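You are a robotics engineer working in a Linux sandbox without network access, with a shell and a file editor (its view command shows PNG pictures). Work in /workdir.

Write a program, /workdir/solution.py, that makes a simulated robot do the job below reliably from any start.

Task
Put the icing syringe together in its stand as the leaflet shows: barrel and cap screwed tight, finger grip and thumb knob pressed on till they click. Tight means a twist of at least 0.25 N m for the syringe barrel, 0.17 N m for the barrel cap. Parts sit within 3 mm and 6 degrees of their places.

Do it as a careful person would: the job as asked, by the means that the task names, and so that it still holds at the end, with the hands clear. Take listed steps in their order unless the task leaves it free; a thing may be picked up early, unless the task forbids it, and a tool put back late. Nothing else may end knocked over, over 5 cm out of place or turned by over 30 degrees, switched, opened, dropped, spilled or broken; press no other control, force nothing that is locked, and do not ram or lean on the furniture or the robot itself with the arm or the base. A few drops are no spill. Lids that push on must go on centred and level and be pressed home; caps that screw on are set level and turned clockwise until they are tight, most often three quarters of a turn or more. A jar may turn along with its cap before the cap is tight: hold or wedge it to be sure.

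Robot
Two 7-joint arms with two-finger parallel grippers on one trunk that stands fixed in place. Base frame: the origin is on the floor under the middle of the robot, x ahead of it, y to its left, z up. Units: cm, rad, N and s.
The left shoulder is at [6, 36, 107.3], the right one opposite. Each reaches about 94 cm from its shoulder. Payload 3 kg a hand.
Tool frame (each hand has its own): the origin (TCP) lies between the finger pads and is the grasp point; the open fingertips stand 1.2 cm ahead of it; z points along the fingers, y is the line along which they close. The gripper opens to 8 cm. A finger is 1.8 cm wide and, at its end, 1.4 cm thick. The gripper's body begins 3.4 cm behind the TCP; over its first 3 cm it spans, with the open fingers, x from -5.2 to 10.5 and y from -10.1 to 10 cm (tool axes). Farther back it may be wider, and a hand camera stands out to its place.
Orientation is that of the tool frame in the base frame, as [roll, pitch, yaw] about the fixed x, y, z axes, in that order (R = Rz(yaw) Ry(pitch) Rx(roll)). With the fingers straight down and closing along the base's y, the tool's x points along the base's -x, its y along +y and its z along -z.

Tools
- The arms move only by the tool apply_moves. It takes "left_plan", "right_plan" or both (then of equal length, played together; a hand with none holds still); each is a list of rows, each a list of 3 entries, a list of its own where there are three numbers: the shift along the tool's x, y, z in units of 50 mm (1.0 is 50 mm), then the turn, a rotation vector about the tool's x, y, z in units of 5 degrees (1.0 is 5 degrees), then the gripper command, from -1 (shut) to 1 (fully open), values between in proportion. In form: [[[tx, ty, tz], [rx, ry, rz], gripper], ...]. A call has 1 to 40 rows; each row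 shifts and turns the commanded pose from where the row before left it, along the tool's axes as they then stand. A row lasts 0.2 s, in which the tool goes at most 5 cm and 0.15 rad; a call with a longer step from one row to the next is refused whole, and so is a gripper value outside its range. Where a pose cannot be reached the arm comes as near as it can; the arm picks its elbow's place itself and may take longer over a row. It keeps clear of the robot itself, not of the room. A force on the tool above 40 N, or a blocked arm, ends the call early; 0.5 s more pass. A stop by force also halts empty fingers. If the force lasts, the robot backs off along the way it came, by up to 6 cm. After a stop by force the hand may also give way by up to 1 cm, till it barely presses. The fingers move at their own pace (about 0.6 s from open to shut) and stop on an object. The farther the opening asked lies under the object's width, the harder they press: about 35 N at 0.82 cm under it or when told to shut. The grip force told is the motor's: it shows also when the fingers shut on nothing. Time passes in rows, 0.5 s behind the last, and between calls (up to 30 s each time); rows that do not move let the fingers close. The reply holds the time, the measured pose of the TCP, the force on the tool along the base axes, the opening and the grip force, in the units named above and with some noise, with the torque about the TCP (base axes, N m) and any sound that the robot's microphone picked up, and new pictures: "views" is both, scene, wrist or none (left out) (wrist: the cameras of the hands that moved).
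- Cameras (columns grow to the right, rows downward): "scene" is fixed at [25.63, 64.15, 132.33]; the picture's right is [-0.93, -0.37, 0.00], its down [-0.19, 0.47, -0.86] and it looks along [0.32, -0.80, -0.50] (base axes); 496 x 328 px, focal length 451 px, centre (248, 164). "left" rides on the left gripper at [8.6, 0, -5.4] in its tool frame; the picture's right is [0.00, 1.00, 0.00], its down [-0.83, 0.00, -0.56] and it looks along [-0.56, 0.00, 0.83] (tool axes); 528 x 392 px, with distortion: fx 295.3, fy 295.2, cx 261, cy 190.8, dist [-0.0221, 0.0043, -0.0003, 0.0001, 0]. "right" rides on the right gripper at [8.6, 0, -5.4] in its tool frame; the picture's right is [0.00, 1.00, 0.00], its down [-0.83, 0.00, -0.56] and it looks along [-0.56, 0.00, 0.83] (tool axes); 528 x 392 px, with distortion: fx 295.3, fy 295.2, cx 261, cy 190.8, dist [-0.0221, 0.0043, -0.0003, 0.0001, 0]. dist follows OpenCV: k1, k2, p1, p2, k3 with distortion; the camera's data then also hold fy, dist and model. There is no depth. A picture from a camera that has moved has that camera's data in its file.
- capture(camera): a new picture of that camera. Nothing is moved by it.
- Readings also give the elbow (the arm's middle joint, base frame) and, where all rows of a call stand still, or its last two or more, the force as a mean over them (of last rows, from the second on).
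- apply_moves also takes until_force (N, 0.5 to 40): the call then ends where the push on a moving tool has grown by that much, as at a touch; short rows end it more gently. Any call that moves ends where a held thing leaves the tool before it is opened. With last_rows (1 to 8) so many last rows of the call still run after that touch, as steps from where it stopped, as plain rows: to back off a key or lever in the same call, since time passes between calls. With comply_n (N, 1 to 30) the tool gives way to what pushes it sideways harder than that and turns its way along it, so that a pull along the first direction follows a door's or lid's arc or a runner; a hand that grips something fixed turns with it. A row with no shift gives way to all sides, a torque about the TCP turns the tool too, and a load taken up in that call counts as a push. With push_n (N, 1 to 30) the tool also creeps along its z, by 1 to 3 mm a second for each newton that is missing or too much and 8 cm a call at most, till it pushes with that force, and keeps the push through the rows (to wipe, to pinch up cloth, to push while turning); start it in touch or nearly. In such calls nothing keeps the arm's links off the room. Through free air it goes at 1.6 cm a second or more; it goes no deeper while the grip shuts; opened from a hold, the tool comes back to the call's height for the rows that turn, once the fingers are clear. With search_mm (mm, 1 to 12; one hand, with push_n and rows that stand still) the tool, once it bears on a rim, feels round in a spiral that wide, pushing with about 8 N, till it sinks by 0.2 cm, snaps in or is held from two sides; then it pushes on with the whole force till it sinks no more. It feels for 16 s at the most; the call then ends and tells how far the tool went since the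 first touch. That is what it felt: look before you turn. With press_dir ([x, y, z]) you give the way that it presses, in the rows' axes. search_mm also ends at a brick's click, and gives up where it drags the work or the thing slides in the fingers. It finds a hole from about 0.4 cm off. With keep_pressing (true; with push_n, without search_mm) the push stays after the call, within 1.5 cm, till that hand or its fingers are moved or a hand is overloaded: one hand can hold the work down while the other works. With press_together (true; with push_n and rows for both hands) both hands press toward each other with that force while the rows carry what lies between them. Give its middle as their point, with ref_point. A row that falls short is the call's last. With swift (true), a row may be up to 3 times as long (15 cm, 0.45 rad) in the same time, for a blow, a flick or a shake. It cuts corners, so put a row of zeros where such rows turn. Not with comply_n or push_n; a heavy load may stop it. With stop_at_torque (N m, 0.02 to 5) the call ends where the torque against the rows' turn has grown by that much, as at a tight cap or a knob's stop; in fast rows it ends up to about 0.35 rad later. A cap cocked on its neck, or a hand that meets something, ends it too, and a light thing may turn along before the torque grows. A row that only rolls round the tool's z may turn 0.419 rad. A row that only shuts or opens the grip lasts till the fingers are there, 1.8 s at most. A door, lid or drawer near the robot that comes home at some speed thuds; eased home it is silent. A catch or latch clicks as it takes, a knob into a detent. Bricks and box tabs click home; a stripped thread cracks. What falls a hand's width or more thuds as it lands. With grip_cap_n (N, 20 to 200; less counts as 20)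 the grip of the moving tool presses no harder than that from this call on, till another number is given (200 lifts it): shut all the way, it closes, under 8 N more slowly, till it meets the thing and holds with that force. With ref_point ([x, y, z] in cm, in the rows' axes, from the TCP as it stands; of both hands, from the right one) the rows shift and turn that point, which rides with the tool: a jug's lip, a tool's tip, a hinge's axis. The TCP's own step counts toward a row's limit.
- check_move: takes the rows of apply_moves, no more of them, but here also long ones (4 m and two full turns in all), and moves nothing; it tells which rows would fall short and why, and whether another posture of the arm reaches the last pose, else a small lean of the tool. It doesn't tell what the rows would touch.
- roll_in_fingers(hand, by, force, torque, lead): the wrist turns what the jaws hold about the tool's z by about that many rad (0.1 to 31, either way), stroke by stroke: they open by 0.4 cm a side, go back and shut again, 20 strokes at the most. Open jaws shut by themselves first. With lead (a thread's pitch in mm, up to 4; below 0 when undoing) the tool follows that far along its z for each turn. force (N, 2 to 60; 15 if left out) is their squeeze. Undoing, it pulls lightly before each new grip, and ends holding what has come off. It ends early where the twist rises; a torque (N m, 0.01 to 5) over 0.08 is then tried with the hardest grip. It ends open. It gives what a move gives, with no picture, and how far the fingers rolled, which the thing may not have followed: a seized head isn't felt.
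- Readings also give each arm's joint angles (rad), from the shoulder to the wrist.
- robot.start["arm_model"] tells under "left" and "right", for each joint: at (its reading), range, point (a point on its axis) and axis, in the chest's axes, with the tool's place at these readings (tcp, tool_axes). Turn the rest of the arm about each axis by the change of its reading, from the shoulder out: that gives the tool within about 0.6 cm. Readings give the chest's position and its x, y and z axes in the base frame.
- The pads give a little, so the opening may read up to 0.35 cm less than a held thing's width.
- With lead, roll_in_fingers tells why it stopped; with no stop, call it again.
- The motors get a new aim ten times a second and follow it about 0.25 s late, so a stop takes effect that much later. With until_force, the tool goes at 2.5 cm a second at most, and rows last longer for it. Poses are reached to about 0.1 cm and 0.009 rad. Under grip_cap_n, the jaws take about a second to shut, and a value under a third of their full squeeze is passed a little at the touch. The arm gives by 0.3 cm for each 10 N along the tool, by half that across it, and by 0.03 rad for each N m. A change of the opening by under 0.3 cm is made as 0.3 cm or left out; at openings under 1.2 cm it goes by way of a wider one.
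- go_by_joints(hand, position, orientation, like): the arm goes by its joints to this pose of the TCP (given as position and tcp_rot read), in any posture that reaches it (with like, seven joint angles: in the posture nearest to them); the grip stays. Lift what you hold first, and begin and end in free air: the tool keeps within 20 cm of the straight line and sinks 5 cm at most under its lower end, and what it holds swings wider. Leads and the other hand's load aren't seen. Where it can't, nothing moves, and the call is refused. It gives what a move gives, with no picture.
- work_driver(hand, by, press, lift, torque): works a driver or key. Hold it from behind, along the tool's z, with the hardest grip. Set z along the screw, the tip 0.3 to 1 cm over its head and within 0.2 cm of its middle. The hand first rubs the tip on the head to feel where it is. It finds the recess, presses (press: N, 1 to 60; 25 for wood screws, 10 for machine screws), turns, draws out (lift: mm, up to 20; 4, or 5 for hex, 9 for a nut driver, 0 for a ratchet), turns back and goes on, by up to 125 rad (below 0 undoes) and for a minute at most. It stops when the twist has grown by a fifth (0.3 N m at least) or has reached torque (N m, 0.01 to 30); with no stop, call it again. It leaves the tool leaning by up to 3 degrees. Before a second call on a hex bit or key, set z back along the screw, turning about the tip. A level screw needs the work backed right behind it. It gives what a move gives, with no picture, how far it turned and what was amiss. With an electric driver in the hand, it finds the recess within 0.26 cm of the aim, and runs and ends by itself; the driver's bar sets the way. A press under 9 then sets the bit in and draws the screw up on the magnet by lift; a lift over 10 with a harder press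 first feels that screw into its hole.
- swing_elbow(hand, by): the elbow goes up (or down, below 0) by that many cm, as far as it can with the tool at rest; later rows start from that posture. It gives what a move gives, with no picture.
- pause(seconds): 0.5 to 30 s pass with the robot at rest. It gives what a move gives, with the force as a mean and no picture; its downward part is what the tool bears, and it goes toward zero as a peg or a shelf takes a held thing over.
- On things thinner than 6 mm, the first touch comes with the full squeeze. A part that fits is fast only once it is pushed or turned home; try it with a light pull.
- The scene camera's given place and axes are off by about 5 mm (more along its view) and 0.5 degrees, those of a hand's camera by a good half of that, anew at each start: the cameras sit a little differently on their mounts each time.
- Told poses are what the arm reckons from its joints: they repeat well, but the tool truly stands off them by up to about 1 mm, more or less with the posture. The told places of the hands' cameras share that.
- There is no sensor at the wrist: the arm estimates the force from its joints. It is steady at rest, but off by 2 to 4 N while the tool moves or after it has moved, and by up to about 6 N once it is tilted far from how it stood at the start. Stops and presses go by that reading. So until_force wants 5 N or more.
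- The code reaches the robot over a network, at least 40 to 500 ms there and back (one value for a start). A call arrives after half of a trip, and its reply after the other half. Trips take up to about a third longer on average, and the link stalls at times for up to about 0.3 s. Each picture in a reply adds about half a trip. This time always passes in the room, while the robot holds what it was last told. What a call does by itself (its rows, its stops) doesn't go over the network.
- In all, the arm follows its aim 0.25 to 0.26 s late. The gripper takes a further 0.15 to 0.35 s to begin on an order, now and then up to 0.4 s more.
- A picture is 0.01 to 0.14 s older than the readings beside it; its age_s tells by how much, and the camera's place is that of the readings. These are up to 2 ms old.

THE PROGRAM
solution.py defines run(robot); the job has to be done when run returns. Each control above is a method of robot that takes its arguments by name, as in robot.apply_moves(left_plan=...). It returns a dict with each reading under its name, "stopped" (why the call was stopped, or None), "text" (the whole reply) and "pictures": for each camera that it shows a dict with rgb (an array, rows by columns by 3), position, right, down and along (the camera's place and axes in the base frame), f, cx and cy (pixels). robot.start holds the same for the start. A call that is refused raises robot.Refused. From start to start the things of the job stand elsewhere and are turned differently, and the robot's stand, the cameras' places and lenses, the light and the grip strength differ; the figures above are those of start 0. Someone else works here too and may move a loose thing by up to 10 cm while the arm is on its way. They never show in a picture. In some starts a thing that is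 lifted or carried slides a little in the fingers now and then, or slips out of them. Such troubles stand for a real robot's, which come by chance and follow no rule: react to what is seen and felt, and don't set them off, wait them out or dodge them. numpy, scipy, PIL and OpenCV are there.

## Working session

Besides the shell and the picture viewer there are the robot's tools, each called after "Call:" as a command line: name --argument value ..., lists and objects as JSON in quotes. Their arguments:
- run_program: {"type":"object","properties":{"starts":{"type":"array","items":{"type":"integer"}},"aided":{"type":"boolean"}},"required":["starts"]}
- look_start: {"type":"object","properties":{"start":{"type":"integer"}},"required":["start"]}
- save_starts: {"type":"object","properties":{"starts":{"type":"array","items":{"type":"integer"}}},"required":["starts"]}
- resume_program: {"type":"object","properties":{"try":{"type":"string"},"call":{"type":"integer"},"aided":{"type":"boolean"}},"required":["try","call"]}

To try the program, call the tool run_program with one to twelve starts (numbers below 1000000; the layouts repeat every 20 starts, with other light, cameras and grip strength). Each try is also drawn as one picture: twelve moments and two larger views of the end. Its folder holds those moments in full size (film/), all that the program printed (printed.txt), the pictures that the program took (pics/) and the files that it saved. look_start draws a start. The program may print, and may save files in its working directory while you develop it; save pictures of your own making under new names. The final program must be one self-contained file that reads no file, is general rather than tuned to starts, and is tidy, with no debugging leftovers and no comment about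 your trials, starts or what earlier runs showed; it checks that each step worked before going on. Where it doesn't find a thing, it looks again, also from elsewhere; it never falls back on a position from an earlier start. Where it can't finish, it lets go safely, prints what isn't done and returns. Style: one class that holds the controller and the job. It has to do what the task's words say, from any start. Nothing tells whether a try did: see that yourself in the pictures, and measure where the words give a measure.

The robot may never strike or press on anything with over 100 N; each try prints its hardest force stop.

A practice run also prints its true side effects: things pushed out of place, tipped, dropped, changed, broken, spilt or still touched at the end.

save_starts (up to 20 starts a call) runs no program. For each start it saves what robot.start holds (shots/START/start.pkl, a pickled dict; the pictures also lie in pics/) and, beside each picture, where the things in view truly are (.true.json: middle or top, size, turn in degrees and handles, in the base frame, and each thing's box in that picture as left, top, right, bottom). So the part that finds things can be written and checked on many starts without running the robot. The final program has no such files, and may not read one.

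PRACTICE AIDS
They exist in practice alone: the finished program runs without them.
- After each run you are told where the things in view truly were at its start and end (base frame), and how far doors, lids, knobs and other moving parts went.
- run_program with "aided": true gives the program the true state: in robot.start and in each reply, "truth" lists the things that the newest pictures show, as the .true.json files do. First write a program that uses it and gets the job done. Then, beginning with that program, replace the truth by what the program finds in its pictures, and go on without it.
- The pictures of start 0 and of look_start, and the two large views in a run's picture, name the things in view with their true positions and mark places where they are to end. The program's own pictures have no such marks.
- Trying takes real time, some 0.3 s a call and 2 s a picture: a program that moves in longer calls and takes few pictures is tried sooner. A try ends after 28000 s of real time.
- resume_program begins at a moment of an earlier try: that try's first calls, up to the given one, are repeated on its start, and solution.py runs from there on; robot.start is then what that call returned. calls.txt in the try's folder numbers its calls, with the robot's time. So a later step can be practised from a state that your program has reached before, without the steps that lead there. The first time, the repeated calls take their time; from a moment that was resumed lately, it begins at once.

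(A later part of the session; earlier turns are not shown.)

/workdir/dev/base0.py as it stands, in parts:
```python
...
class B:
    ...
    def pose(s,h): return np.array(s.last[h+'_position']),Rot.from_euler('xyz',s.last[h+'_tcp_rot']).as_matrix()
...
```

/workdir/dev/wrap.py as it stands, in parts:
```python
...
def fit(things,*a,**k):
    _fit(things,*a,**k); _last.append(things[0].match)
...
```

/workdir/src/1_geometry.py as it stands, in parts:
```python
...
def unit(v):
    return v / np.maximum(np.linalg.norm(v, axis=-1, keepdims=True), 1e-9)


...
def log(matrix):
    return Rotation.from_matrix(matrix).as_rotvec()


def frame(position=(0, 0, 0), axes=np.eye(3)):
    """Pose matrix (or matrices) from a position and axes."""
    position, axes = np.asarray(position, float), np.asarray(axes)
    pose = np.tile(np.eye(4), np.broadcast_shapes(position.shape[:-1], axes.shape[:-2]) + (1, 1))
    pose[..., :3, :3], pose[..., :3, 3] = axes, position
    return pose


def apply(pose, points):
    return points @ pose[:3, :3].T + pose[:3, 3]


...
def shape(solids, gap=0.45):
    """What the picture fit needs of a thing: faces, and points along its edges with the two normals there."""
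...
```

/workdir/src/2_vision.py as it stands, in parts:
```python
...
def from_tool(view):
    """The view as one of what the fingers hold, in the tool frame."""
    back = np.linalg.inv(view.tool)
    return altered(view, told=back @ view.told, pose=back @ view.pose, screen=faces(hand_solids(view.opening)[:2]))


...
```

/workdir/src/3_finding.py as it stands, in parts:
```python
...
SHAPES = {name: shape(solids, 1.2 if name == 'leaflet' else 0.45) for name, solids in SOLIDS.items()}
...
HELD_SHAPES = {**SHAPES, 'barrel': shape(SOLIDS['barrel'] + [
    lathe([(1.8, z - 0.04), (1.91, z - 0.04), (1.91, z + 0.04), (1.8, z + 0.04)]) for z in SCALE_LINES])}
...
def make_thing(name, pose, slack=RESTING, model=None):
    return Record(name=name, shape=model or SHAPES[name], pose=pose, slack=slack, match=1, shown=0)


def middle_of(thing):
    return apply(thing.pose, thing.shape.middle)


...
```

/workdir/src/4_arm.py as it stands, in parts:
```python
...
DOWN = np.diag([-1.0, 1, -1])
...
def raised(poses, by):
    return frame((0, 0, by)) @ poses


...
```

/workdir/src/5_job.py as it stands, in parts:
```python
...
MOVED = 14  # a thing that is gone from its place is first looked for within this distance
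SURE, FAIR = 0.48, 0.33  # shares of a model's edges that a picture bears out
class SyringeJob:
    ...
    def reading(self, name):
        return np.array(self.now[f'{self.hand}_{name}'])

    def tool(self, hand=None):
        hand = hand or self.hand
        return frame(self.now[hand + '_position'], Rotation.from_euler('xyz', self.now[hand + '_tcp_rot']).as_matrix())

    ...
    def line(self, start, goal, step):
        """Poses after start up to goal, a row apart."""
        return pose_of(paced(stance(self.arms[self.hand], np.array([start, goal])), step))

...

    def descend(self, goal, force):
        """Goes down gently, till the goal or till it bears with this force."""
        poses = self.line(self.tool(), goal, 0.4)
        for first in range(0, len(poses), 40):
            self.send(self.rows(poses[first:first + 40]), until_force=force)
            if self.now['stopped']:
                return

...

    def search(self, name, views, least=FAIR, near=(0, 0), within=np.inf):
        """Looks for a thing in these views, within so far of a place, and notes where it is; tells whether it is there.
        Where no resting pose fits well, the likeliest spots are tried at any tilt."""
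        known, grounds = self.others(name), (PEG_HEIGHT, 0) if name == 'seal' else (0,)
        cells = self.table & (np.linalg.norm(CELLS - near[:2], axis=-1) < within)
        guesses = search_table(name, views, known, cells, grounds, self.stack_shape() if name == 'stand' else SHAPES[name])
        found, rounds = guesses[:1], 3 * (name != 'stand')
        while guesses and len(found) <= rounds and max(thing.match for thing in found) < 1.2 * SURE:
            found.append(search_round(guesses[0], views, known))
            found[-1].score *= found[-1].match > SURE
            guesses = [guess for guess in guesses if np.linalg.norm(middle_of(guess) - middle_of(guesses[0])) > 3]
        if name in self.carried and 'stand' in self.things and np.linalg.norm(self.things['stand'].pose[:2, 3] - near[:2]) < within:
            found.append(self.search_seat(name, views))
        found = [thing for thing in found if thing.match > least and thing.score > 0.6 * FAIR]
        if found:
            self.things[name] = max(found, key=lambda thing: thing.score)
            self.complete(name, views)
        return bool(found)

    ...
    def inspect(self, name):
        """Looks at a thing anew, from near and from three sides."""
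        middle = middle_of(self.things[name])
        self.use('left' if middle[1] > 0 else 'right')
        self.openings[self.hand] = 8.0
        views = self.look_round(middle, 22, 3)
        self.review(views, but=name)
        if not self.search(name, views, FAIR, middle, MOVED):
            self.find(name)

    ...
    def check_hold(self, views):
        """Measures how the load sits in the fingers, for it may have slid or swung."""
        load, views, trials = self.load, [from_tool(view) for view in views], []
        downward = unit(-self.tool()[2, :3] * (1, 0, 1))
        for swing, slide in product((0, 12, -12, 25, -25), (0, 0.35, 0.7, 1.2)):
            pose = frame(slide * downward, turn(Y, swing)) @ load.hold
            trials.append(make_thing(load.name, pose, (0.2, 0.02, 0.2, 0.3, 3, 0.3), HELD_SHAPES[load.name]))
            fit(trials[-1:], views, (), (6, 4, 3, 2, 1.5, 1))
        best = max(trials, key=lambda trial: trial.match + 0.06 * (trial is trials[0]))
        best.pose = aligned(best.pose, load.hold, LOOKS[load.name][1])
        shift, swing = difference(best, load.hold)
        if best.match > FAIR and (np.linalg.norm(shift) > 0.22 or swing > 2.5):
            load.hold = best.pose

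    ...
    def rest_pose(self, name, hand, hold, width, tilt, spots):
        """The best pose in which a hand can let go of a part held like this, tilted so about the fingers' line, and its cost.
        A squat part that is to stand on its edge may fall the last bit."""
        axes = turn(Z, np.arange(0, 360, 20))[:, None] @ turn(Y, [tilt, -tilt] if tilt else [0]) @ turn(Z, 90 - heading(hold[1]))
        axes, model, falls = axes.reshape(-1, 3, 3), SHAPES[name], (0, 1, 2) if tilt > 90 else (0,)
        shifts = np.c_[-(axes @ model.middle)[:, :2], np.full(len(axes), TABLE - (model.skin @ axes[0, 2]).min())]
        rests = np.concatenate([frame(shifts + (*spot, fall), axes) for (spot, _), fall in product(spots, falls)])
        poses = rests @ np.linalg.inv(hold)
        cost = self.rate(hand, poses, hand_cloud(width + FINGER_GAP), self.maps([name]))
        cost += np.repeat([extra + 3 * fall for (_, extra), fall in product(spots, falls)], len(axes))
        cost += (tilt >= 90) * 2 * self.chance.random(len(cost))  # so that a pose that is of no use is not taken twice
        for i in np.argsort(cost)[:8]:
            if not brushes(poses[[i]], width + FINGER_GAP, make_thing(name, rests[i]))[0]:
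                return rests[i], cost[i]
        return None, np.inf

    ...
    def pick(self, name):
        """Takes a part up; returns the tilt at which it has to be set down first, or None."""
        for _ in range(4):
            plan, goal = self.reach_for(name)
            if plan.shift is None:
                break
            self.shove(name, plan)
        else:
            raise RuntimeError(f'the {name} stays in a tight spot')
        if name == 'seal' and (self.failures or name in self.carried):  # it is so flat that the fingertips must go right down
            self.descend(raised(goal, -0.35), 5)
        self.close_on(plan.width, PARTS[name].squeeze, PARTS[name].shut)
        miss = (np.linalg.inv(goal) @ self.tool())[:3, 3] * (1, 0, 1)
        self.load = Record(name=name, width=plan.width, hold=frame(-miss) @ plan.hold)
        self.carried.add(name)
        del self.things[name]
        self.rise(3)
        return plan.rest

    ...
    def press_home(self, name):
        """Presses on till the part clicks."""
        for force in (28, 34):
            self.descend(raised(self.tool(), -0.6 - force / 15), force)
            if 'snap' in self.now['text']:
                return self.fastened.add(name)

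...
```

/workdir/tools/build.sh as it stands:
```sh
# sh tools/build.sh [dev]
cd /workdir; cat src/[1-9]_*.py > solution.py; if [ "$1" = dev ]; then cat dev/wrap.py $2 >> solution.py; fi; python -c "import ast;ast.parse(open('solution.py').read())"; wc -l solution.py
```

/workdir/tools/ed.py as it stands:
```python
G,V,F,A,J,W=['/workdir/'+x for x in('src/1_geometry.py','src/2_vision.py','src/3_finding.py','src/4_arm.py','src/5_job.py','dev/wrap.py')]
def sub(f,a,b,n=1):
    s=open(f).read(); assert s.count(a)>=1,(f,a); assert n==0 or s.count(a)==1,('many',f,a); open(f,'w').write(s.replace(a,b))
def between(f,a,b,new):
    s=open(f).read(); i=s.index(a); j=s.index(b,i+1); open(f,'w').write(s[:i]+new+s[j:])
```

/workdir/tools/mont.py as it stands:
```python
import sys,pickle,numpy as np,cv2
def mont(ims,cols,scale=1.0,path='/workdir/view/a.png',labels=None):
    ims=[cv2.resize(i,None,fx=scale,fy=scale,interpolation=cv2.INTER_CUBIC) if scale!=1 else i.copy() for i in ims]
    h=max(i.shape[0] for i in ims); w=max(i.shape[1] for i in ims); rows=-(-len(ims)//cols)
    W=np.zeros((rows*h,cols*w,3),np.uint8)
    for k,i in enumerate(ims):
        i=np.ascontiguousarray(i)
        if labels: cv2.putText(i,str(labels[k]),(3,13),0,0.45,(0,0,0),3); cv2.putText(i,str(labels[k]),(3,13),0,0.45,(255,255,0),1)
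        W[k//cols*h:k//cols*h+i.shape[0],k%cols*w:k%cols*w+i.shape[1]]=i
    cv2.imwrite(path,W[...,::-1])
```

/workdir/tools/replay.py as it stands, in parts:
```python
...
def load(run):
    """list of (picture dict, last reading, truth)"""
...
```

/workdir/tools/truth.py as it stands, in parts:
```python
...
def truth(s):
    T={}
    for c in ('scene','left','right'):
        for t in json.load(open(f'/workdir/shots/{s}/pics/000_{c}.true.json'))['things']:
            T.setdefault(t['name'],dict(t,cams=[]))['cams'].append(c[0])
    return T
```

```bash
cd /workdir && awk '/> mount seal/{f=1} /> mount barrel/{f=0} f{print}' runs/030_start43/log.txt | grep -v picture | cut -c1-210 | head -60; echo ======;  awk '/> mount seal/{f=1} /> mount barrel/{f=0} f{print}' runs/030_start44/log.txt | grep -v picture | cut -c1-210 | head -70
```

```text
> mount seal t260 cpu56 #174 right
 > pick seal t260 cpu56 #174 right
  plan left kind 0 slant 0 op 5.2 cost 3.3 rest None (0.1s)
  track True seal at [54.66, 21.47, 78.39] tilt 0.0 yaw -1.3 m 0.66 sh 1.00 | true [54.6, 21.5, 78.4] t0 y-81 (0.0s)
  #184 t274 {'until_force': 7} [54.6, 21.51, 79.51] F [3.0, 1.0, -0.5] op 5.18 0.0  
  #185 t276 {'grip_cap_n': 20} [54.6, 21.52, 79.5] F [3.0, 1.0, -0.6] op 3.88 10.2  
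 > insert seal t277 cpu56 #186 left
  DROP seal 5 11
  !! send RuntimeError('the seal slipped out of the fingers')
> draw_back t279 cpu57 #188 left
> mount seal t281 cpu57 #189 left
 > find seal t281 cpu57 #189 left
  search True seal at [46.83, 11.22, 74.21] tilt 0.0 yaw 0.7 m 0.82 sh 1.00 | true [54.6, 21.5, 81.4] t1 y-81 (1.2s)
 is_home False [4.97, 9.49, -6.39] seal at [46.83, 11.22, 74.21] tilt 0.0 yaw 0.7 m 0.82 sh 1.00 | true [54.6, 21.5, 81.4] t1 y-81
 > pick seal t291 cpu58 #198 left
  plan right kind 0 slant 5 op 4.9 cost 1.1 rest 0 (0.8s)
  track True seal at [46.77, 11.17, 74.29] tilt 0.0 yaw 0.7 m 0.73 sh 1.00 | true [54.6, 21.5, 81.4] t1 y-81 (0.0s)
  #210 t313 {'until_force': 7} [46.77, 11.14, 75.57] F [-0.6, -0.6, 2.1] op 4.87 0.0  
  #211 t314 {'until_force': 5} [46.89, 11.21, 75.26] F [-1.1, 0.5, 2.4] op 4.87 0.1 stopped in row 2 (right hand): touch 
  #212 t315 {'grip_cap_n': 20} [46.84, 11.18, 75.27] F [0.9, -0.4, 0.9] op 3.5 2.8  
 > set_down 0 t316 cpu59 #213 right
  !! set_down RuntimeError('there is no place to set the seal down')
> draw_back t316 cpu59 #213 right
> mount seal t318 cpu59 #214 right
 > insert seal t318 cpu59 #214 right
  hold change [-0.45, 0.04, 0.33] [-0.1, -2.3, 0.0] m0 0.49 max 0.49 seal at [42.23, 1.99, 88.1] tilt 2.2 yaw 11.9 m 1.00 sh 0.00 | true [41.8, 1.8, 88.5] t180 y69
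  track True stand at [41.86, 1.7, 78.34] tilt 0.3 yaw 71.6 m 0.67 sh 1.00 | true [41.9, 1.7, 77.2] t0 y-108 (0.1s)
  #222 t326 {'until_force': 24} [41.65, 1.6, 83.02] F [1.6, -0.1, 3.2] op 3.81 7.2 stopped in row 9 (right hand): touch 
  height_over_seat 1.06 
  height_over_seat 1.06 
> confirm seal t329 cpu59 #224 right
 track True stand at [41.87, 1.71, 78.35] tilt 0.3 yaw 71.5 m 0.63 sh 1.00 | true [41.9, 1.7, 77.2] t0 y-108 (0.1s)
 is_home True [-0.18, -0.04, 1.69] seal at [41.69, 1.68, 82.29] tilt 24.7 yaw 69.6 m 0.53 sh 0.90 | true [41.5, 1.6, 82.4] t146 y78
 is_home False [-0.18, -0.04, 1.69] seal at [41.69, 1.68, 82.29] tilt 24.7 yaw 69.6 m 0.53 sh 0.90 | true [41.5, 1.6, 82.4] t146 y78
> press_with_tips seal t335 cpu61 #230 right
 track True stand at [41.87, 1.72, 78.3] tilt 0.3 yaw 71.7 m 0.61 sh 1.00 | true [41.9, 1.7, 77.2] t0 y-108 (0.1s)
 #241 t347 {'until_force': 8} [41.89, 1.75, 84.68] F [1.0, -0.8, 0.5] op 2.33 0.0 stopped in row 4 (right hand): touch 
 #242 t349 {'until_force': 28} [42.21, 2.0, 84.58] F [-1.3, -1.0, 5.6] op 2.33 0.1 stopped in row 6 (right hand): touch 
 #243 t351 {'until_force': 34} [42.49, 2.22, 84.44] F [0.9, -2.0, 3.1] op 2.33 0.1 stopped in row 6 (right hand): the force on the tool passed its limit at 42 N (the readings are from after the stop); th 
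> confirm seal t352 cpu61 #244 right
 track True stand at [41.84, 1.7, 78.3] tilt 0.2 yaw 71.8 m 0.56 sh 1.00 | true [41.9, 1.7, 77.2] t0 y-108 (0.1s)
 is_home True [-0.26, -0.15, 2.0] seal at [41.57, 1.55, 82.6] tilt 15.0 yaw 77.2 m 0.72 sh 0.94 | true [41.6, 1.5, 82.6] t166 y76
 is_home False [-0.26, -0.15, 2.0] seal at [41.57, 1.55, 82.6] tilt 15.0 yaw 77.2 m 0.72 sh 0.94 | true [41.6, 1.5, 82.6] t166 y76
!! assemble RuntimeError('the seal sits too high')
> draw_back t356 cpu62 #250 right
> confirm seal t360 cpu62 #251 right
 track True stand at [41.87, 1.7, 78.33] tilt 0.2 yaw 71.5 m 0.56 sh 1.00 | true [41.9, 1.7, 77.2] t0 y-108 (0.1s)
 is_home True [-0.23, -0.14, 1.99] seal at [41.63, 1.56, 82.59] tilt 13.4 yaw 64.0 m 0.70 sh 0.94 | true [41.6, 1.5, 82.6] t166 y76
 is_home False [-0.23, -0.14, 1.99] seal at [41.63, 1.56, 82.59] tilt 13.4 yaw 64.0 m 0.70 sh 0.94 | true [41.6, 1.5, 82.6] t166 y76
> press_with_tips seal t363 cpu63 #257 right
 track True stand at [41.85, 1.7, 78.37] tilt 0.3 yaw 71.5 m 0.58 sh 1.00 | true [41.9, 1.7, 77.2] t0 y-108 (0.1s)
 #267 t375 {'until_force': 8} [41.94, 1.68, 84.42] F [-1.1, 0.3, 0.6] op 2.33 0.2 stopped in row 5 (right hand): touch 
 #268 t377 {'until_force': 28} [41.96, 1.81, 82.91] F [-1.3, -1.8, 21.9] op 2.33 0.4  
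 #269 t379 {'until_force': 34} [42.03, 1.87, 82.9] F [1.0, 0.8, 3.2] op 2.33 0.1 stopped in row 4 (right hand): the force on the tool passed its limit at 51 N (the readings are from after the stop); th 
> confirm seal t380 cpu64 #270 right
 track True stand at [41.85, 1.69, 78.34] tilt 0.4 yaw 71.6 m 0.67 sh 1.00 | true [41.9, 1.7, 77.2] t0 y-108 (0.1s)
 is_home True [-0.13, 0.03, 0.67] seal at [41.71, 1.72, 81.27] tilt 5.6 yaw 16.2 m 0.67 sh 0.64 | true [41.8, 1.7, 81.4] t180 y74
 is_home True [-0.13, 0.03, 0.67] seal at [41.71, 1.72, 81.27] tilt 5.6 yaw 16.2 m 0.67 sh 0.64 | true [41.8, 1.7, 81.4] t180 y74
mounted seal ([41.8, 1.7, 81.4], 180, [81.1, 81.7])
======
> mount seal t226 cpu52 #149 left
 > pick seal t226 cpu52 #149 left
  plan left kind 0 slant 0 op 5.2 cost 3.0 rest None (0.1s)
  track True seal at [65.57, 28.63, 78.41] tilt 0.0 yaw -0.1 m 0.76 sh 1.00 | true [65.6, 28.6, 78.4] t0 y-89 (0.0s)
  #157 t236 {'until_force': 7} [65.54, 28.64, 79.46] F [-0.1, 0.2, -1.0] op 5.18 0.0  
  #158 t238 {'grip_cap_n': 20} [65.55, 28.65, 79.47] F [0.1, 0.3, -0.8] op 3.71 3.9  
 > insert seal t239 cpu52 #159 left
  DROP seal 6 11
  !! send RuntimeError('the seal slipped out of the fingers')
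> draw_back t242 cpu52 #161 left
> mount seal t244 cpu52 #162 left
 > find seal t244 cpu52 #162 left
  search True seal at [62.73, 15.04, 74.41] tilt 0.0 yaw -2.7 m 0.68 sh 0.61 | true [62.8, 15.1, 75.2] t29 y-29 (1.2s)
 is_home False [1.15, 5.88, -6.19] seal at [62.73, 15.04, 74.41] tilt 0.0 yaw -2.7 m 0.68 sh 0.61 | true [62.8, 15.1, 75.2] t29 y-29
 > pick seal t255 cpu54 #171 left
  > inspect seal t255 cpu56 #171 left
   search True seal at [62.8, 15.03, 74.4] tilt 0.0 yaw 3.7 m 0.63 sh 0.60 | true [62.8, 15.1, 75.2] t29 y-29 (1.2s)
  !! plan_shove RuntimeError('there is no way to get at the seal')
> draw_back t276 cpu61 #180 left
> mount seal t283 cpu61 #181 left
 is_home False [1.22, 5.87, -6.2] seal at [62.8, 15.03, 74.4] tilt 0.0 yaw 3.7 m 0.63 sh 0.60 | true [62.8, 15.1, 75.2] t29 y-29
 > pick seal t283 cpu61 #181 left
  > inspect seal t283 cpu63 #181 left
   search True seal at [62.81, 15.05, 74.33] tilt 0.0 yaw 3.7 m 0.63 sh 0.59 | true [62.8, 15.1, 75.2] t29 y-29 (1.3s)
  !! plan_shove RuntimeError('there is no way to get at the seal')
> draw_back t296 cpu67 #190 left
> mount seal t302 cpu67 #191 left
 is_home False [1.23, 5.88, -6.27] seal at [62.81, 15.05, 74.33] tilt 0.0 yaw 3.7 m 0.63 sh 0.59 | true [62.8, 15.1, 75.2] t29 y-29
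 > pick seal t302 cpu67 #191 left
  > inspect seal t302 cpu70 #191 left
   search True seal at [62.8, 15.04, 74.48] tilt 0.0 yaw -0.6 m 0.62 sh 0.61 | true [62.8, 15.1, 75.2] t29 y-29 (1.1s)
  !! plan_shove RuntimeError('there is no way to get at the seal')
> draw_back t316 cpu74 #200 left
> mount seal t322 cpu74 #201 left
 is_home False [1.22, 5.88, -6.12] seal at [62.8, 15.04, 74.48] tilt 0.0 yaw -0.6 m 0.62 sh 0.61 | true [62.8, 15.1, 75.2] t29 y-29
 > pick seal t322 cpu74 #201 left
  > inspect seal t322 cpu76 #201 left
   search True seal at [62.8, 15.03, 74.3] tilt 0.0 yaw -0.2 m 0.61 sh 0.60 | true [62.8, 15.1, 75.2] t29 y-29 (1.1s)
  !! plan_shove RuntimeError('there is no way to get at the seal')
> draw_back t340 cpu80 #210 left
> mount seal t346 cpu80 #211 left
 is_home False [1.22, 5.86, -6.3] seal at [62.8, 15.03, 74.3] tilt 0.0 yaw -0.2 m 0.61 sh 0.60 | true [62.8, 15.1, 75.2] t29 y-29
 > pick seal t346 cpu80 #211 left
  > inspect seal t346 cpu82 #211 left
   search True seal at [62.81, 15.12, 75.14] tilt 29.7 yaw -76.6 m 0.79 sh 1.00 | true [62.8, 15.1, 75.2] t29 y-29 (2.7s)
  plan left kind 0 slant 13 op 4.9 cost 5.2 rest 15 (0.6s)
  track True seal at [62.8, 15.09, 75.2] tilt 29.9 yaw -76.6 m 0.78 sh 1.00 | true [62.8, 15.1, 75.2] t29 y-29 (0.1s)
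  #228 t382 {'until_force': 7} [62.8, 15.41, 76.17] F [-1.6, -0.6, -0.6] op 5.0 0.0  
  #229 t383 {'until_force': 5} [62.78, 15.46, 76.0] F [0.3, -1.4, -0.6] op 5.0 0.1 stopped in row 1 (left hand): touch 
  #230 t384 {'grip_cap_n': 20} [62.78, 15.48, 76.0] F [0.3, -1.2, -0.4] op 3.56 2.5 stopped in row 1 (left hand): the held thing left the tool; the commanded pose is now the measured one 
 > set_down 15 t386 cpu86 #231 left
  hold change [-0.48, 0.03, 0.3] [-0.2, -0.4, 0.0] m0 0.58 max 0.58 seal at [55.45, 35.8, 77.43] tilt 14.2 yaw -157.2 m 1.00 sh 0.00 | true [55.1, 35.9, 77.7] t14 y-110
  #241 t397 {'until_force': 5} [54.67, 36.1, 75.4] F [0.4, -0.3, 0.1] op 3.56 2.4  
 is_home False [-6.58, 26.84, -5.82] seal at [55.0, 36.0, 74.78] tilt 15.0 yaw -157.2 m 1.00 sh 0.00 | true [54.6, 36.1, 74.3] t0 y-109
 > pick seal t400 cpu86 #243 left
  plan left kind 0 slant 0 op 5.2 cost 1.0 rest None (0.1s)
  search True seal at [54.61, 36.13, 74.31] tilt 0.0 yaw -2.8 m 0.72 sh 1.00 | true [54.6, 36.1, 74.3] t0 y-109 (0.1s)
  track True seal at [54.61, 36.13, 74.31] tilt 0.0 yaw -157.2 m 0.72 sh 1.00 | true [54.6, 36.1, 74.3] t0 y-109 (0.1s)
  #251 t411 {'until_force': 7} [54.63, 36.15, 75.37] F [1.1, -0.4, 0.4] op 5.18 0.2  
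  #252 t412 {'until_force': 5} [54.62, 36.18, 75.22] F [-0.3, -0.3, -0.1] op 5.18 0.1 stopped in row 1 (left hand): the force on the tool passed its limit at 40 N (the readings are from after the stop); the 
  #253 t413 {'grip_cap_n': 20} [54.6, 36.18, 75.23] F [-0.2, -0.2, 0.0] op 3.64 1.8  
 > insert seal t414 cpu87 #254 left
  hold change [-0.25, 0.0, 0.19] [-0.2, -0.3, 0.0] m0 0.46 max 0.46 seal at [61.58, 8.92, 91.3] tilt 0.6 yaw 120.2 m 1.00 sh 0.00 | true [61.5, 9.1, 91.5] t0 y168
  track True stand at [61.6, 9.21, 78.31] tilt 0.2 yaw 89.6 m 0.63 sh 1.00 | true [61.6, 9.2, 77.2] t0 y-90 (0.1s)
  #262 t425 {'until_force': 24} [61.56, 9.35, 82.89] F [-0.1, -0.2, 2.7] op 3.82 7.7 stopped in row 9 (left hand): touch 
  height_over_seat 1.18 
  height_over_seat 1.18 
> confirm seal t428 cpu87 #264 left
 track True stand at [61.62, 9.19, 78.31] tilt 0.2 yaw 89.7 m 0.59 sh 1.00 | true [61.6, 9.2, 77.2] t0 y-90 (0.1s)
 is_home True [-0.03, 0.06, 1.6] seal at [61.59, 9.25, 82.2] tilt 21.5 yaw 83.6 m 0.77 sh 0.90 | true [61.6, 9.2, 82.3] t18 y168
```

```bash
cd /workdir && for s in 30 44; do grep -v picture runs/030_start$s/log.txt | grep -B16 -A12 "did not close" | cut -c1-200; echo =====; done;  grep -v picture runs/030_start44/log.txt | grep -B8 -A16 "shove left" | cut -c1-200
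```

```text
  hold change [0.0, 0.0, 0.0] [0.0, 0.0, 0.0] m0 0.56 max 0.56 plunger at [60.0, 2.41, 100.11] tilt 0.0 yaw 10.2 m 1.00 sh 0.00 | true [59.9, 2.4, 100.2] t0 y44
  track True stand at [59.96, 2.43, 82.53] tilt 0.1 yaw 84.8 m 0.62 sh 0.96 | true [59.9, 2.3, 77.2] t0 y-94 (0.1s)
  #401 t638 {'until_force': 6} [59.97, 2.38, 94.35] F [-0.7, -1.2, 3.3] op 0.97 20.6 stopped in row 24 (left hand): touch 
  height_over_seat -0.03 
  height_over_seat -0.03 
> confirm plunger t641 cpu76 #403 left
 track True stand at [59.94, 2.44, 85.06] tilt 0.0 yaw 84.9 m 0.61 sh 1.00 | true [59.9, 2.3, 77.2] t0 y-94 (0.1s)
 is_home True [-0.04, -0.02, -0.07] plunger at [59.9, 2.42, 89.36] tilt 0.3 yaw 23.5 m 0.58 sh 0.63 | true [59.9, 2.4, 89.4] t0 y45
 is_home True [-0.04, -0.02, -0.07] plunger at [59.9, 2.42, 89.36] tilt 0.3 yaw 23.5 m 0.58 sh 0.63 | true [59.9, 2.4, 89.4] t0 y45
mounted plunger ([59.9, 2.4, 89.4], 0, [82.7, 96.2])
> mount cap t648 cpu76 #409 left
 > pick cap t648 cpu76 #409 left
  plan left kind 0 slant 0 op 3.2 cost 0.0 rest None (0.2s)
  track True cap at [45.49, 5.13, 75.34] tilt 0.0 yaw 1.5 m 0.58 sh 1.00 | true [45.5, 5.1, 75.4] t0 y165 (0.1s)
  #419 t661 {'until_force': 7} [45.55, 5.09, 77.28] F [1.7, -0.7, 1.7] op 3.16 0.1  
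  #420 t662 {'grip_cap_n': 200} [45.55, 5.09, 77.29] F [1.8, -0.7, 1.8] op 0.0 25.8  
  !! close_on RuntimeError('the fingers did not close on the part')
> draw_back t664 cpu77 #421 left
> mount cap t666 cpu77 #422 left
 > pick cap t666 cpu77 #422 left
  plan left kind 0 slant 0 op 3.2 cost 0.5 rest None (0.2s)
  search True cap at [44.89, -0.83, 75.32] tilt 0.0 yaw -13.2 m 0.66 sh 1.00 | true [44.9, -0.9, 75.4] t0 y165 (2.3s)
  track False cap at [44.89, -0.83, 75.32] tilt 0.0 yaw 1.5 m 0.66 sh 1.00 | true [44.9, -0.9, 75.4] t0 y165 (2.4s)
  plan left kind 0 slant 0 op 3.2 cost 0.5 rest None (0.2s)
  track True cap at [44.88, -0.81, 75.31] tilt 0.0 yaw 1.5 m 0.67 sh 1.00 | true [44.9, -0.9, 75.4] t0 y165 (0.1s)
  #438 t685 {'until_force': 7} [44.91, -0.82, 77.19] F [-0.1, 1.2, 1.8] op 3.21 0.0  
  #439 t686 {'grip_cap_n': 200} [44.9, -0.81, 77.17] F [-0.3, 1.5, 1.5] op 1.9 32.8  
 > insert cap t687 cpu80 #440 left
  hold change [0.0, 0.0, 0.0] [0.0, 0.0, -0.0] m0 0.31 max 0.36 cap at [59.91, 2.56, 102.94] tilt 0.4 yaw -170.4 m 1.00 sh 0.00 | true [59.8, 2.6, 103.2] t0 y-6
=====
  #573 t897 {'push_n': 11} [61.79, 9.31, 90.65] F [-4.9, 0.7, 12.0] op 4.82 32.3  
  twist 0.59 {'barrel': np.float64(972.275762474591), 'cap': np.float64(965.3056825554277)}
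  #579 t906 {'grip_cap_n': 32} [61.71, 9.25, 90.65] F [0.3, 0.1, -1.2] op 4.9 31.4  
  #580 t907 {'push_n': 11} [61.74, 9.28, 90.63] F [-1.7, 1.0, 9.7] op 4.9 32.0  
  #581 t909 {'push_n': 11} [61.82, 9.45, 90.59] F [-3.6, 0.3, 9.1] op 4.82 30.2  
  twist 0.5 {'barrel': np.float64(972.275762474591), 'cap': np.float64(965.3056825554277)}
> confirm cap t914 cpu114 #585 left
 track True stand at [61.85, 9.12, 85.15] tilt 0.0 yaw 79.9 m 0.71 sh 1.00 | true [61.8, 9.1, 77.2] t0 y-99 (0.2s)
 is_home True [0.01, -0.01, 0.07] cap at [61.87, 9.12, 91.15] tilt 1.0 yaw -0.2 m 0.72 sh 0.82 | true [61.8, 9.1, 91.1] t0 y83
mounted cap ([61.8, 9.1, 91.1], 0, [89.7, 92.5])
> mount grip t922 cpu114 #591 left
 > pick grip t922 cpu114 #591 left
  plan right kind 0 slant 0 op 4.2 cost 0.4 rest None (0.1s)
  track True grip at [52.73, -17.45, 75.32] tilt 0.0 yaw 20.7 m 0.74 sh 1.00 | true [52.6, -17.6, 75.3] t0 y-159 (0.1s)
  #603 t938 {'until_force': 7} [52.76, -17.45, 75.69] F [-1.1, 1.2, 0.2] op 4.21 0.0  
  #604 t939 {'grip_cap_n': 200} [52.76, -17.45, 75.69] F [-1.0, 1.3, 0.0] op 0.0 23.8  
  !! close_on RuntimeError('the fingers did not close on the part')
> draw_back t940 cpu115 #605 right
> mount grip t942 cpu115 #606 right
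 > pick grip t942 cpu115 #606 right
  plan right kind 0 slant 0 op 4.2 cost 0.0 rest None (0.1s)
  search True grip at [60.29, -16.03, 75.41] tilt 0.0 yaw 19.7 m 0.75 sh 1.00 | true [60.3, -16.1, 75.3] t0 y-160 (1.5s)
  track False grip at [60.29, -16.03, 75.41] tilt 0.0 yaw 19.7 m 0.75 sh 1.00 | true [60.3, -16.1, 75.3] t0 y-160 (1.6s)
  plan right kind 0 slant 0 op 4.2 cost 0.2 rest None (0.1s)
  track True grip at [60.36, -16.03, 75.37] tilt 0.0 yaw 19.9 m 0.73 sh 1.00 | true [60.3, -16.1, 75.3] t0 y-160 (0.1s)
  #621 t960 {'until_force': 7} [60.38, -16.06, 75.71] F [0.5, 2.1, 0.6] op 4.18 0.0  
  #622 t962 {'grip_cap_n': 200} [60.38, -16.07, 75.72] F [0.3, 2.1, 0.6] op 2.92 32.0  
 > insert grip t963 cpu117 #623 right
  DROP grip 4 15
=====
 track True stand at [61.58, 9.24, 78.34] tilt 0.2 yaw 89.5 m 0.67 sh 1.00 | true [61.6, 9.2, 77.2] t0 y-90 (0.1s)
 is_home True [0.02, 0.03, 0.08] seal at [61.61, 9.27, 80.68] tilt 2.6 yaw 131.0 m 0.53 sh 0.57 | true [61.6, 9.2, 80.6] t0 y169
 is_home True [0.02, 0.03, 0.08] seal at [61.61, 9.27, 80.68] tilt 2.6 yaw 131.0 m 0.53 sh 0.57 | true [61.6, 9.2, 80.6] t0 y169
mounted seal ([61.6, 9.2, 80.6], 0, [80.3, 80.9])
> mount barrel t452 cpu90 #289 left
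 > pick barrel t452 cpu90 #289 left
  plan left kind 0 slant 70 op 5.8 cost 5.8 rest 8 (2.0s)
  track False barrel at [70.0, -5.99, 75.82] tilt 90.0 yaw -15.1 m 0.61 sh 1.00 | true [69.9, -6.0, 76.0] t90 y-15 (0.1s)
  shove left [-11.0, 0.02, 0.0] drags True op 0 cost 8.8 (0.3s)
  track True barrel at [69.99, -5.96, 75.83] tilt 90.0 yaw -15.5 m 0.66 sh 1.00 | true [69.9, -6.0, 76.0] t90 y-15 (0.1s)
  #304 t483 {'until_force': 7} [70.08, -7.8, 79.86] F [-1.1, -1.1, 0.4] op 0.0 18.4  
  #305 t484 {'until_force': 5} [70.15, -7.77, 79.49] F [-0.2, -1.6, 0.9] op 0.0 18.3 stopped in row 3 (left hand): touch 
  #306 t489 {'push_n': 5} [59.12, -7.6, 77.24] F [-0.8, -1.7, -0.3] op 0.0 18.5  
  plan left kind 0 slant 90 op 5.1 cost 4.7 rest 0 (0.4s)
  search True barrel at [66.13, -6.19, 76.12] tilt 86.1 yaw 164.2 m 0.56 sh 0.87 | true [66.1, -6.3, 75.9] t90 y-13 (3.8s)
  track False barrel at [66.14, -6.19, 76.11] tilt 86.2 yaw -12.1 m 0.55 sh 0.88 | true [66.1, -6.3, 75.9] t90 y-13 (3.9s)
  plan left kind 1 slant 90 op 5.1 cost 2.8 rest 0 (0.2s)
  track True barrel at [66.23, -6.26, 75.83] tilt 87.8 yaw -12.4 m 0.57 sh 1.00 | true [66.1, -6.3, 75.9] t90 y-13 (0.1s)
  #321 t512 {'until_force': 7} [66.56, -4.33, 76.24] F [-0.4, -1.2, 0.0] op 5.18 0.0  
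  #322 t514 {'grip_cap_n': 32} [66.54, -4.33, 76.25] F [0.0, -0.7, 0.9] op 3.89 31.7  
 > set_down 0 t516 cpu100 #323 left
  hold change [-0.1, 0.03, -0.2] [-0.0, -1.9, 0.4] m0 0.50 max 0.50 barrel at [54.83, 35.95, 81.78] tilt 1.9 yaw -34.8 m 1.00 sh 0.00 | true [54.9, 36.0, 81.9] t3 y-79
  #331 t530 {'until_force': 5} [54.78, 35.84, 81.01] F [-3.7, -1.1, 0.1] op 3.89 32.4 stopped in row 4 (left hand): touch 
 is_home False [-6.59, 26.76, -6.87] barrel at [55.0, 36.0, 79.0] tilt 0.0 yaw -35.2 m 1.00 sh 0.00 | true [54.9, 36.0, 79.0] t0 y-79
 > pick barrel t532 cpu100 #333 left
```

```bash
cd /workdir && mkdir -p old/src_030 && cp src/* old/src_030/ && python - <<'E'
exec(open('/workdir/tools/ed.py').read())
sub(J,'''    def descend(self, goal, force):
        """Goes down gently, till the goal or till it bears with this force."""
        poses = self.line(self.tool(), goal, 0.4)''','''    def descend(self, goal, force, step=0.4):
        """Goes down gently, till the goal or till it bears with this force."""
        poses = self.line(self.tool(), goal, step)''')
sub(J,"self.descend(raised(self.tool(), -0.6 - force / 15), force)","self.descend(raised(self.tool(), -0.6 - force / 15), force, 0.25)")
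sub(J,"self.descend(raised(goal, -0.35), 5)","self.descend(raised(goal, -0.35), 5, 0.08)")
sub(J,"(0, 1, 2) if tilt > 90 else (0,)","(0, 1, 2) if tilt > 90 else (0, 0.3)")
sub(J,'''        downward = unit(-self.tool()[2, :3] * (1, 0, 1))
''','''        downward, model = unit(-self.tool()[2, :3] * (1, 0, 1)), HELD_SHAPES[load.name]
        if load.name == 'seal':  # it is soft, and may be squashed between the fingers
            squash = np.eye(3) - max(0, 1 - self.reading('opening') / 3.85) * np.outer(load.hold[1, :3], load.hold[1, :3])
            model = shape([solid @ squash for solid in model.solids])
''')
sub(J,"(0.2, 0.02, 0.2, 0.3, 3, 0.3), HELD_SHAPES[load.name]))","(0.2, 0.02, 0.2, 0.3, 3, 0.3), model))")
sub(J,"def search(self, name, views, least=FAIR, near=(0, 0), within=np.inf):","def search(self, name, views, least=FAIR, near=(0, 0), within=np.inf, enough=1.2 * SURE):")
sub(J,"Where no resting pose fits well, the likeliest spots are tried at any tilt.","Where no resting pose fits well enough, the likeliest spots are tried at any tilt.")
sub(J,"max(thing.match for thing in found) < 1.2 * SURE:","max(t.match * min(1, t.shown + 0.2) for t in found) < enough:")
sub(J,"if not self.search(name, views, FAIR, middle, MOVED):","if not self.search(name, views, FAIR, middle, MOVED, 1.5 * SURE):")
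E
cat tools/replay.py; grep -n "picture" runs/030_start43/log.txt | sed -n 44,52p; grep -n "hold change" runs/030_start4[34]/log.txt | grep seal
```

```text
import sys,pickle,glob,re; sys.path[:0]=['/workdir/tools']
exec(''.join(open(f).read() for f in sorted(glob.glob('/workdir/src/[1-9]_*.py'))))
from mont import mont
def load(run):
    """list of (picture dict, last reading, truth)"""
    d=glob.glob('/workdir/runs/'+run)[0]; f=open(d+'/replies.pkl','rb'); out=[None]; files=sorted(glob.glob(d+'/pics/*.png')); files=[x for x in files if not x.split('/')[-1].startswith('000')]
    rd=None; first=True
    while True:
        try: r=pickle.load(f)
        except EOFError: break
        if isinstance(r,str): continue
        if 'left_position' in r: rd=r
        if r.get('pictures') and not first:
            for c,p in r['pictures'].items():
                p['rgb']=cv2.imread(files[len(out)-1])[...,::-1].copy(); out.append(Record(pic=p,cam=c,rd=rd,truth={t['name']:t for t in r.get('truth') or []}))
        first=False
    cams={h:Record(mount=np.eye(4),wood=None) for h in SIDE}
    for l in open(d+'/log.txt'):
        m=re.match(r'(left|right) (\[.*?\]) (\[.*?\])',l)
        if m: cams[m[1]].mount=frame(eval(m[2]),exp(np.radians(eval(m[3]))))
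    V=[None]
    for s in out[1:]:
        h=s.cam; v=make_view(s.pic,cams[h],s.rd[h+'_opening'],frame(s.rd[h+'_position'],Rotation.from_euler('xyz',s.rd[h+'_tcp_rot']).as_matrix())); v.truth=s.truth; v.hand=h; V.append(v)
    for h,c in cams.items(): c.wood=wood_chroma([v for v in V[1:9] if v.hand==h] or V[1:3])
    return V
def draw(v,things,crop=None,scale=2):
    im=cv2.resize(v.rgb,None,fx=scale,fy=scale,interpolation=cv2.INTER_CUBIC)
    for t in things:
        i,_=outline(t,v,())
        for p in project(v,apply(t.pose,t.shape.at[i])): cv2.circle(im,tuple(((p+.5)*scale-.5).round().astype(int)),1,(0,255,0),-1)
    return im if crop is None else im[crop[1]*scale:crop[3]*scale,crop[0]*scale:crop[2]*scale]
150:  #192 picture 44
151:  #195 picture 45
152:  #198 picture 46
157:  #203 picture 47
158:  #206 picture 48
168:  #217 picture 49
169:  #220 picture 50
176: #227 picture 51
177: #230 picture 52
runs/030_start43/log.txt:170:  hold change [-0.45, 0.04, 0.33] [-0.1, -2.3, 0.0] m0 0.49 max 0.49 seal at [42.23, 1.99, 88.1] tilt 2.2 yaw 11.9 m 1.00 sh 0.00 | true [41.8, 1.8, 88.5] t180 y69
runs/030_start44/log.txt:191:  hold change [-0.48, 0.03, 0.3] [-0.2, -0.4, 0.0] m0 0.58 max 0.58 seal at [55.45, 35.8, 77.43] tilt 14.2 yaw -157.2 m 1.00 sh 0.00 | true [55.1, 35.9, 77.7] t14 y-110
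runs/030_start44/log.txt:206:  hold change [-0.25, 0.0, 0.19] [-0.2, -0.3, 0.0] m0 0.46 max 0.46 seal at [61.58, 8.92, 91.3] tilt 0.6 yaw 120.2 m 1.00 sh 0.00 | true [61.5, 9.1, 91.5] t0 y168
```

```bash
cd /workdir && grep -n -B4 "hold change" runs/030_start44/log.txt | grep picture | sed -n 5,8p; cat > /tmp/s2.py <<'E'
exec(open('/workdir/tools/replay.py').read())
import re
for run in ('030_start43','030_start44','030_start30','030_start41','026_start36','026_start25'):
    V=load(run); L=open('/workdir/runs/%s/log.txt'%run).read().split('\n'); n=0
    for l in L:
        m=re.search(r'picture (\d+)',l)
        if m: n=int(m[1])
        if 'hold change' in l and 'seal at' in l:
            vs=V[n-1:n+1]; tr=np.array(vs[-1].truth['silicone seal']['centre']) if 'silicone seal' in vs[-1].truth else None
            if tr is None: continue
            loc=apply(np.linalg.inv(vs[-1].tool),tr); o='%s op %.2f true %s'%(run,vs[-1].opening,np.round(loc,2))
            for ref in (None,3.85,3.95,4.05):
                hold=frame(loc+(0,0,.3),DOWN); model=SHAPES['seal']
                if ref: model=shape([s@(np.eye(3)-max(0,1-vs[-1].opening/ref)*np.outer(Y,Y)) for s in model.solids])
                t=make_thing('seal',hold,(0.2, 0.02, 0.2, 0.3, 3, 0.3),model); t.pose[1,3]=0; fit([t],[from_tool(v) for v in vs],(),(6,4,3,2,1.5,1))
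                o+=' | %s %s m%.2f'%(ref,np.round(middle_of(t)-loc,2)[::2],t.match)
            print(o)
E
python /tmp/s2.py
```

```text
189-  #234 picture 59
190-  #237 picture 60
204-  #257 picture 63
205-  #260 picture 64
030_start43 op 3.50 true [0.04 0.09 0.96] | None [-0.47  0.33] m0.48 | 3.85 [-0.06  0.04] m0.60 | 3.95 [ 0.1  -0.08] m0.60 | 4.05 [ 0.25 -0.18] m0.59
030_start44 op 3.56 true [-0.01  0.    0.93] | None [-0.12  0.26] m0.32 | 3.85 [0.01 0.16] m0.34 | 3.95 [0.14 0.07] m0.32 | 4.05 [0.15 0.06] m0.30
030_start44 op 3.64 true [-0.08 -0.07  0.91] | None [-0.23  0.23] m0.45 | 3.85 [0.07 0.  ] m0.47 | 3.95 [ 0.23 -0.11] m0.47 | 4.05 [ 0.39 -0.23] m0.46
030_start30 op 3.63 true [-0.    0.08  1.  ] | None [-0.38  0.29] m0.50 | 3.85 [-0.12  0.09] m0.55 | 3.95 [ 0. -0.] m0.55 | 4.05 [ 0.12 -0.09] m0.53
030_start30 op 3.65 true [-0.09  0.04  1.  ] | None [-0.23  0.18] m0.44 | 3.85 [ 0.06 -0.04] m0.47 | 3.95 [ 0.21 -0.15] m0.47 | 4.05 [ 0.35 -0.25] m0.47
030_start41 op 3.64 true [0.13 0.01 0.8 ] | None [-0.28  0.21] m0.45 | 3.85 [ 0.05 -0.04] m0.47 | 3.95 [ 0.21 -0.16] m0.45 | 4.05 [ 0.35 -0.27] m0.45
026_start36 op 3.82 true [-0.03  0.07  1.01] | None [-0.06  0.06] m0.56 | 3.85 [-0.02  0.03] m0.57 | 3.95 [ 0.13 -0.08] m0.57 | 4.05 [ 0.27 -0.19] m0.56
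026_start25 op 3.81 true [0.01 0.01 1.09] | None [-0.14  0.  ] m0.60 | 3.85 [-0.07 -0.05] m0.60 | 3.95 [ 0.08 -0.17] m0.60 | 4.05 [ 0.21 -0.27] m0.57
```

```bash
cd /workdir && sh tools/build.sh && awk 'length>120' solution.py | wc -l; awk 'length>130' solution.py | wc -l; for f in src/*.py; do awk -v f=$f 'length>125{print f":"NR": "length": "$0}' $f; done | cut -c1-220; python -m pyflakes solution.py 2>&1 | head
```

```text
1658 solution.py
63
11
src/1_geometry.py:168: 128:     'holder': [block(-6.5, 6.5, -3, 3, 0, 3.6), lathe([(1.2, 3.6), (1.25, 3.6), (1.25, 3.61), (1.2, 3.61)], frame((3.6, 0, 0))),
src/2_vision.py:15: 126:     """A picture with its camera, and with the faces of the fingers and of the solids that they hold, which screen part of it.
src/2_vision.py:20: 128:     return Record(rgb=picture['rgb'], smooth=smooth, grain=grain, camera=camera, told=told, pose=told @ camera.mount, tool=tool,
src/2_vision.py:42: 127:     pixels = np.stack([x * gain + 2 * p1 * x * y + p2 * (r + 2 * x * x), y * gain + p1 * (r + 2 * y * y) + 2 * p2 * x * y], -1)
src/2_vision.py:84: 127:     """A function of the height over the table: for each cell, how far the views show the colour there, and how many see it."""
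src/2_vision.py:98: 126:     """For each cell: how well a thing made of these points, standing there, fills its colour and leaves its surround free."""
src/2_vision.py:103: 129:     surround = (cv2.dilate(footprint, np.ones((3, 3)), iterations=3) - cv2.dilate(footprint, np.ones((3, 3)))).astype(np.float32)
src/2_vision.py:183: 133:             outlines = {(i, j): outline(t, v, (*things, *others)) for (i, t), (j, v) in product(enumerate(things), enumerate(views))}
src/2_vision.py:195: 130:                     rows[:, k] = -np.c_[slope @ view.pose[:3, :3], np.cross(points - view.pose[:3, 3], slope) @ view.pose[:3, :3]]
src/3_finding.py:46: 129:     return [apply(t.pose, faces(t.shape.solids[int(t.name == 'stand' and colour != 'pale'):])) for t in known if t.name in alike]
src/3_finding.py:88: 126:             for cell, spin in product(peaks(fill, 5 if upright else 2, 3), (0, 20, 40) if period == 60 and upright else (0,)):
src/3_finding.py:129: 140:         poses[..., :3, :3] = exp(chance.normal(0, swing, (poses[..., 0, 0].size, 3))).reshape(poses[..., :3, :3].shape) @ poses[..., :3, :3]
src/3_finding.py:131: 126:         cloud, cover = (points @ poses[..., :3, :3].swapaxes(-1, -2) + poses[..., None, :3, 3]).reshape(-1, len(points), 3), 0
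src/3_finding.py:166: 138:         scores.append(cv2.filter2D(((2 * wood - 1) * seen).astype(np.float32), -1, border * (1 - 2 * inside), borderType=0) / border.sum()
src/3_finding.py:170: 126:     leaflets = [make_thing('leaflet', frame((*CELLS[cell], TABLE), turn(Z, yaws[which[cell]])), (0.5, 0.5, 0.02, 0.1, 0.1, 2))
src/3_finding.py:173: 126:         outlines = [altered(v, smooth=np.dstack([200 * colour_map(v, 'wood')] * 3).astype(np.uint8), grain=15) for v in views]
src/3_finding.py:182: 145:         holder = make_thing('holder', frame((*seal.pose[:2, 3], TABLE), turn(Z, yaw)) @ frame((HOLDER_PEG, 0, 0)), (0.3, 0.3, 0.04, 0.3, 0.3, 5))
src/3_finding.py:202: 135:         eye, (redness, clear) = apply(np.linalg.inv(barrel.pose), view.pose[:3, 3]), (chroma(view)[..., 0], open_pixels(view, screens))
src/3_finding.py:204: 138:         pixels = project(view, apply(barrel.pose, np.stack(np.broadcast_arrays(1.9 * np.cos(around), 1.9 * np.sin(around), heights), -1)))
src/4_arm.py:122: 134:     """For each of the tool's orientations: where the lowest spot of one finger's end lies from the TCP; shut fingers count as one."""
src/4_arm.py:155: 126:     boxes = np.array([(solid.min((0, 1)) - 0.12, solid.max((0, 1)) + 0.12) for solid in hand_solids(opening)[:6]], np.float32)
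src/4_arm.py:159: 130:         touched.append(any(((z > a[2]) & (z < b[2]) & (y > a[1]) & (y < b[1]) & (x > a[0]) & (x < b[0])).any() for a, b in boxes))
src/5_job.py:19: 130:     'seal': part(6.3, 8.7, [(0.33, 1.0, 3.95)], 20, SQUAT, touch=24, short=2.7, play=1.55, shut=3.6),  # the barrel drives it home
src/5_job.py:243: 127:         return self.leaflets + [t for other, t in self.things.items() if other != name and (name, other) != ('seal', 'holder')]
src/5_job.py:256: 132:         if name in self.carried and 'stand' in self.things and np.linalg.norm(self.things['stand'].pose[:2, 3] - near[:2]) < within:
src/5_job.py:407: 132:         for (kind, (height, behind, width)), skew in product(enumerate(PARTS[name].holds), (0, 10, -10, 20, -20) if tight else [0]):
src/5_job.py:410: 127:             grasps = frame(height * Z, turn(Z, spins + flats) @ turn(Y, slants) @ DOWN) @ frame(-(behind + backs[:, None]) * Z)
src/5_job.py:418: 132:                 found += [Record(hand=hand, hold=np.linalg.inv(grasps[i]), approach=np.linalg.inv(thing.pose) @ poses[i], kind=kind,
src/5_job.py:455: 126:         """The best pose in which a hand can let go of a part held like this, tilted so about the fingers' line, and its cost.
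src/5_job.py:457: 129:         axes = turn(Z, np.arange(0, 360, 20))[:, None] @ turn(Y, [tilt, -tilt] if tilt else [0]) @ turn(Z, 90 - heading(hold[1]))
src/5_job.py:519: 128:         """Random spots behind a part, or just over its top, from which a fingertip can move it ahead; and each one's run-up."""
src/5_job.py:601: 126:         if name == 'seal' and (self.failures or name in self.carried):  # it is so flat that the fingertips must go right down
src/5_job.py:631: 126:         return shape(SOLIDS['stand'] + [apply(place, solid) for name, place in self.seated.items() for solid in SOLIDS[name]])
src/5_job.py:700: 126:         top = apply(self.seat_pose(name, 0), (1.2 + {'seal': 1.9, 'grip': 1.15}.get(name, SHAPES[name].skin[:, 2].max())) * Z)
src/5_job.py:701: 132:         yaws = heading(self.seat_pose(name, 0)[:3, 0]) + heading(self.seated[name][:3, 0]) + np.arange(0, 360, LOOKS[name][1] or 30)
src/5_job.py:716: 127:                 return self.note_seated(name, heading(self.things[name].pose[:3, 0]) - heading(self.seat_pose(name, 0)[:3, 0]))
python3.13: No module named pyflakes
```

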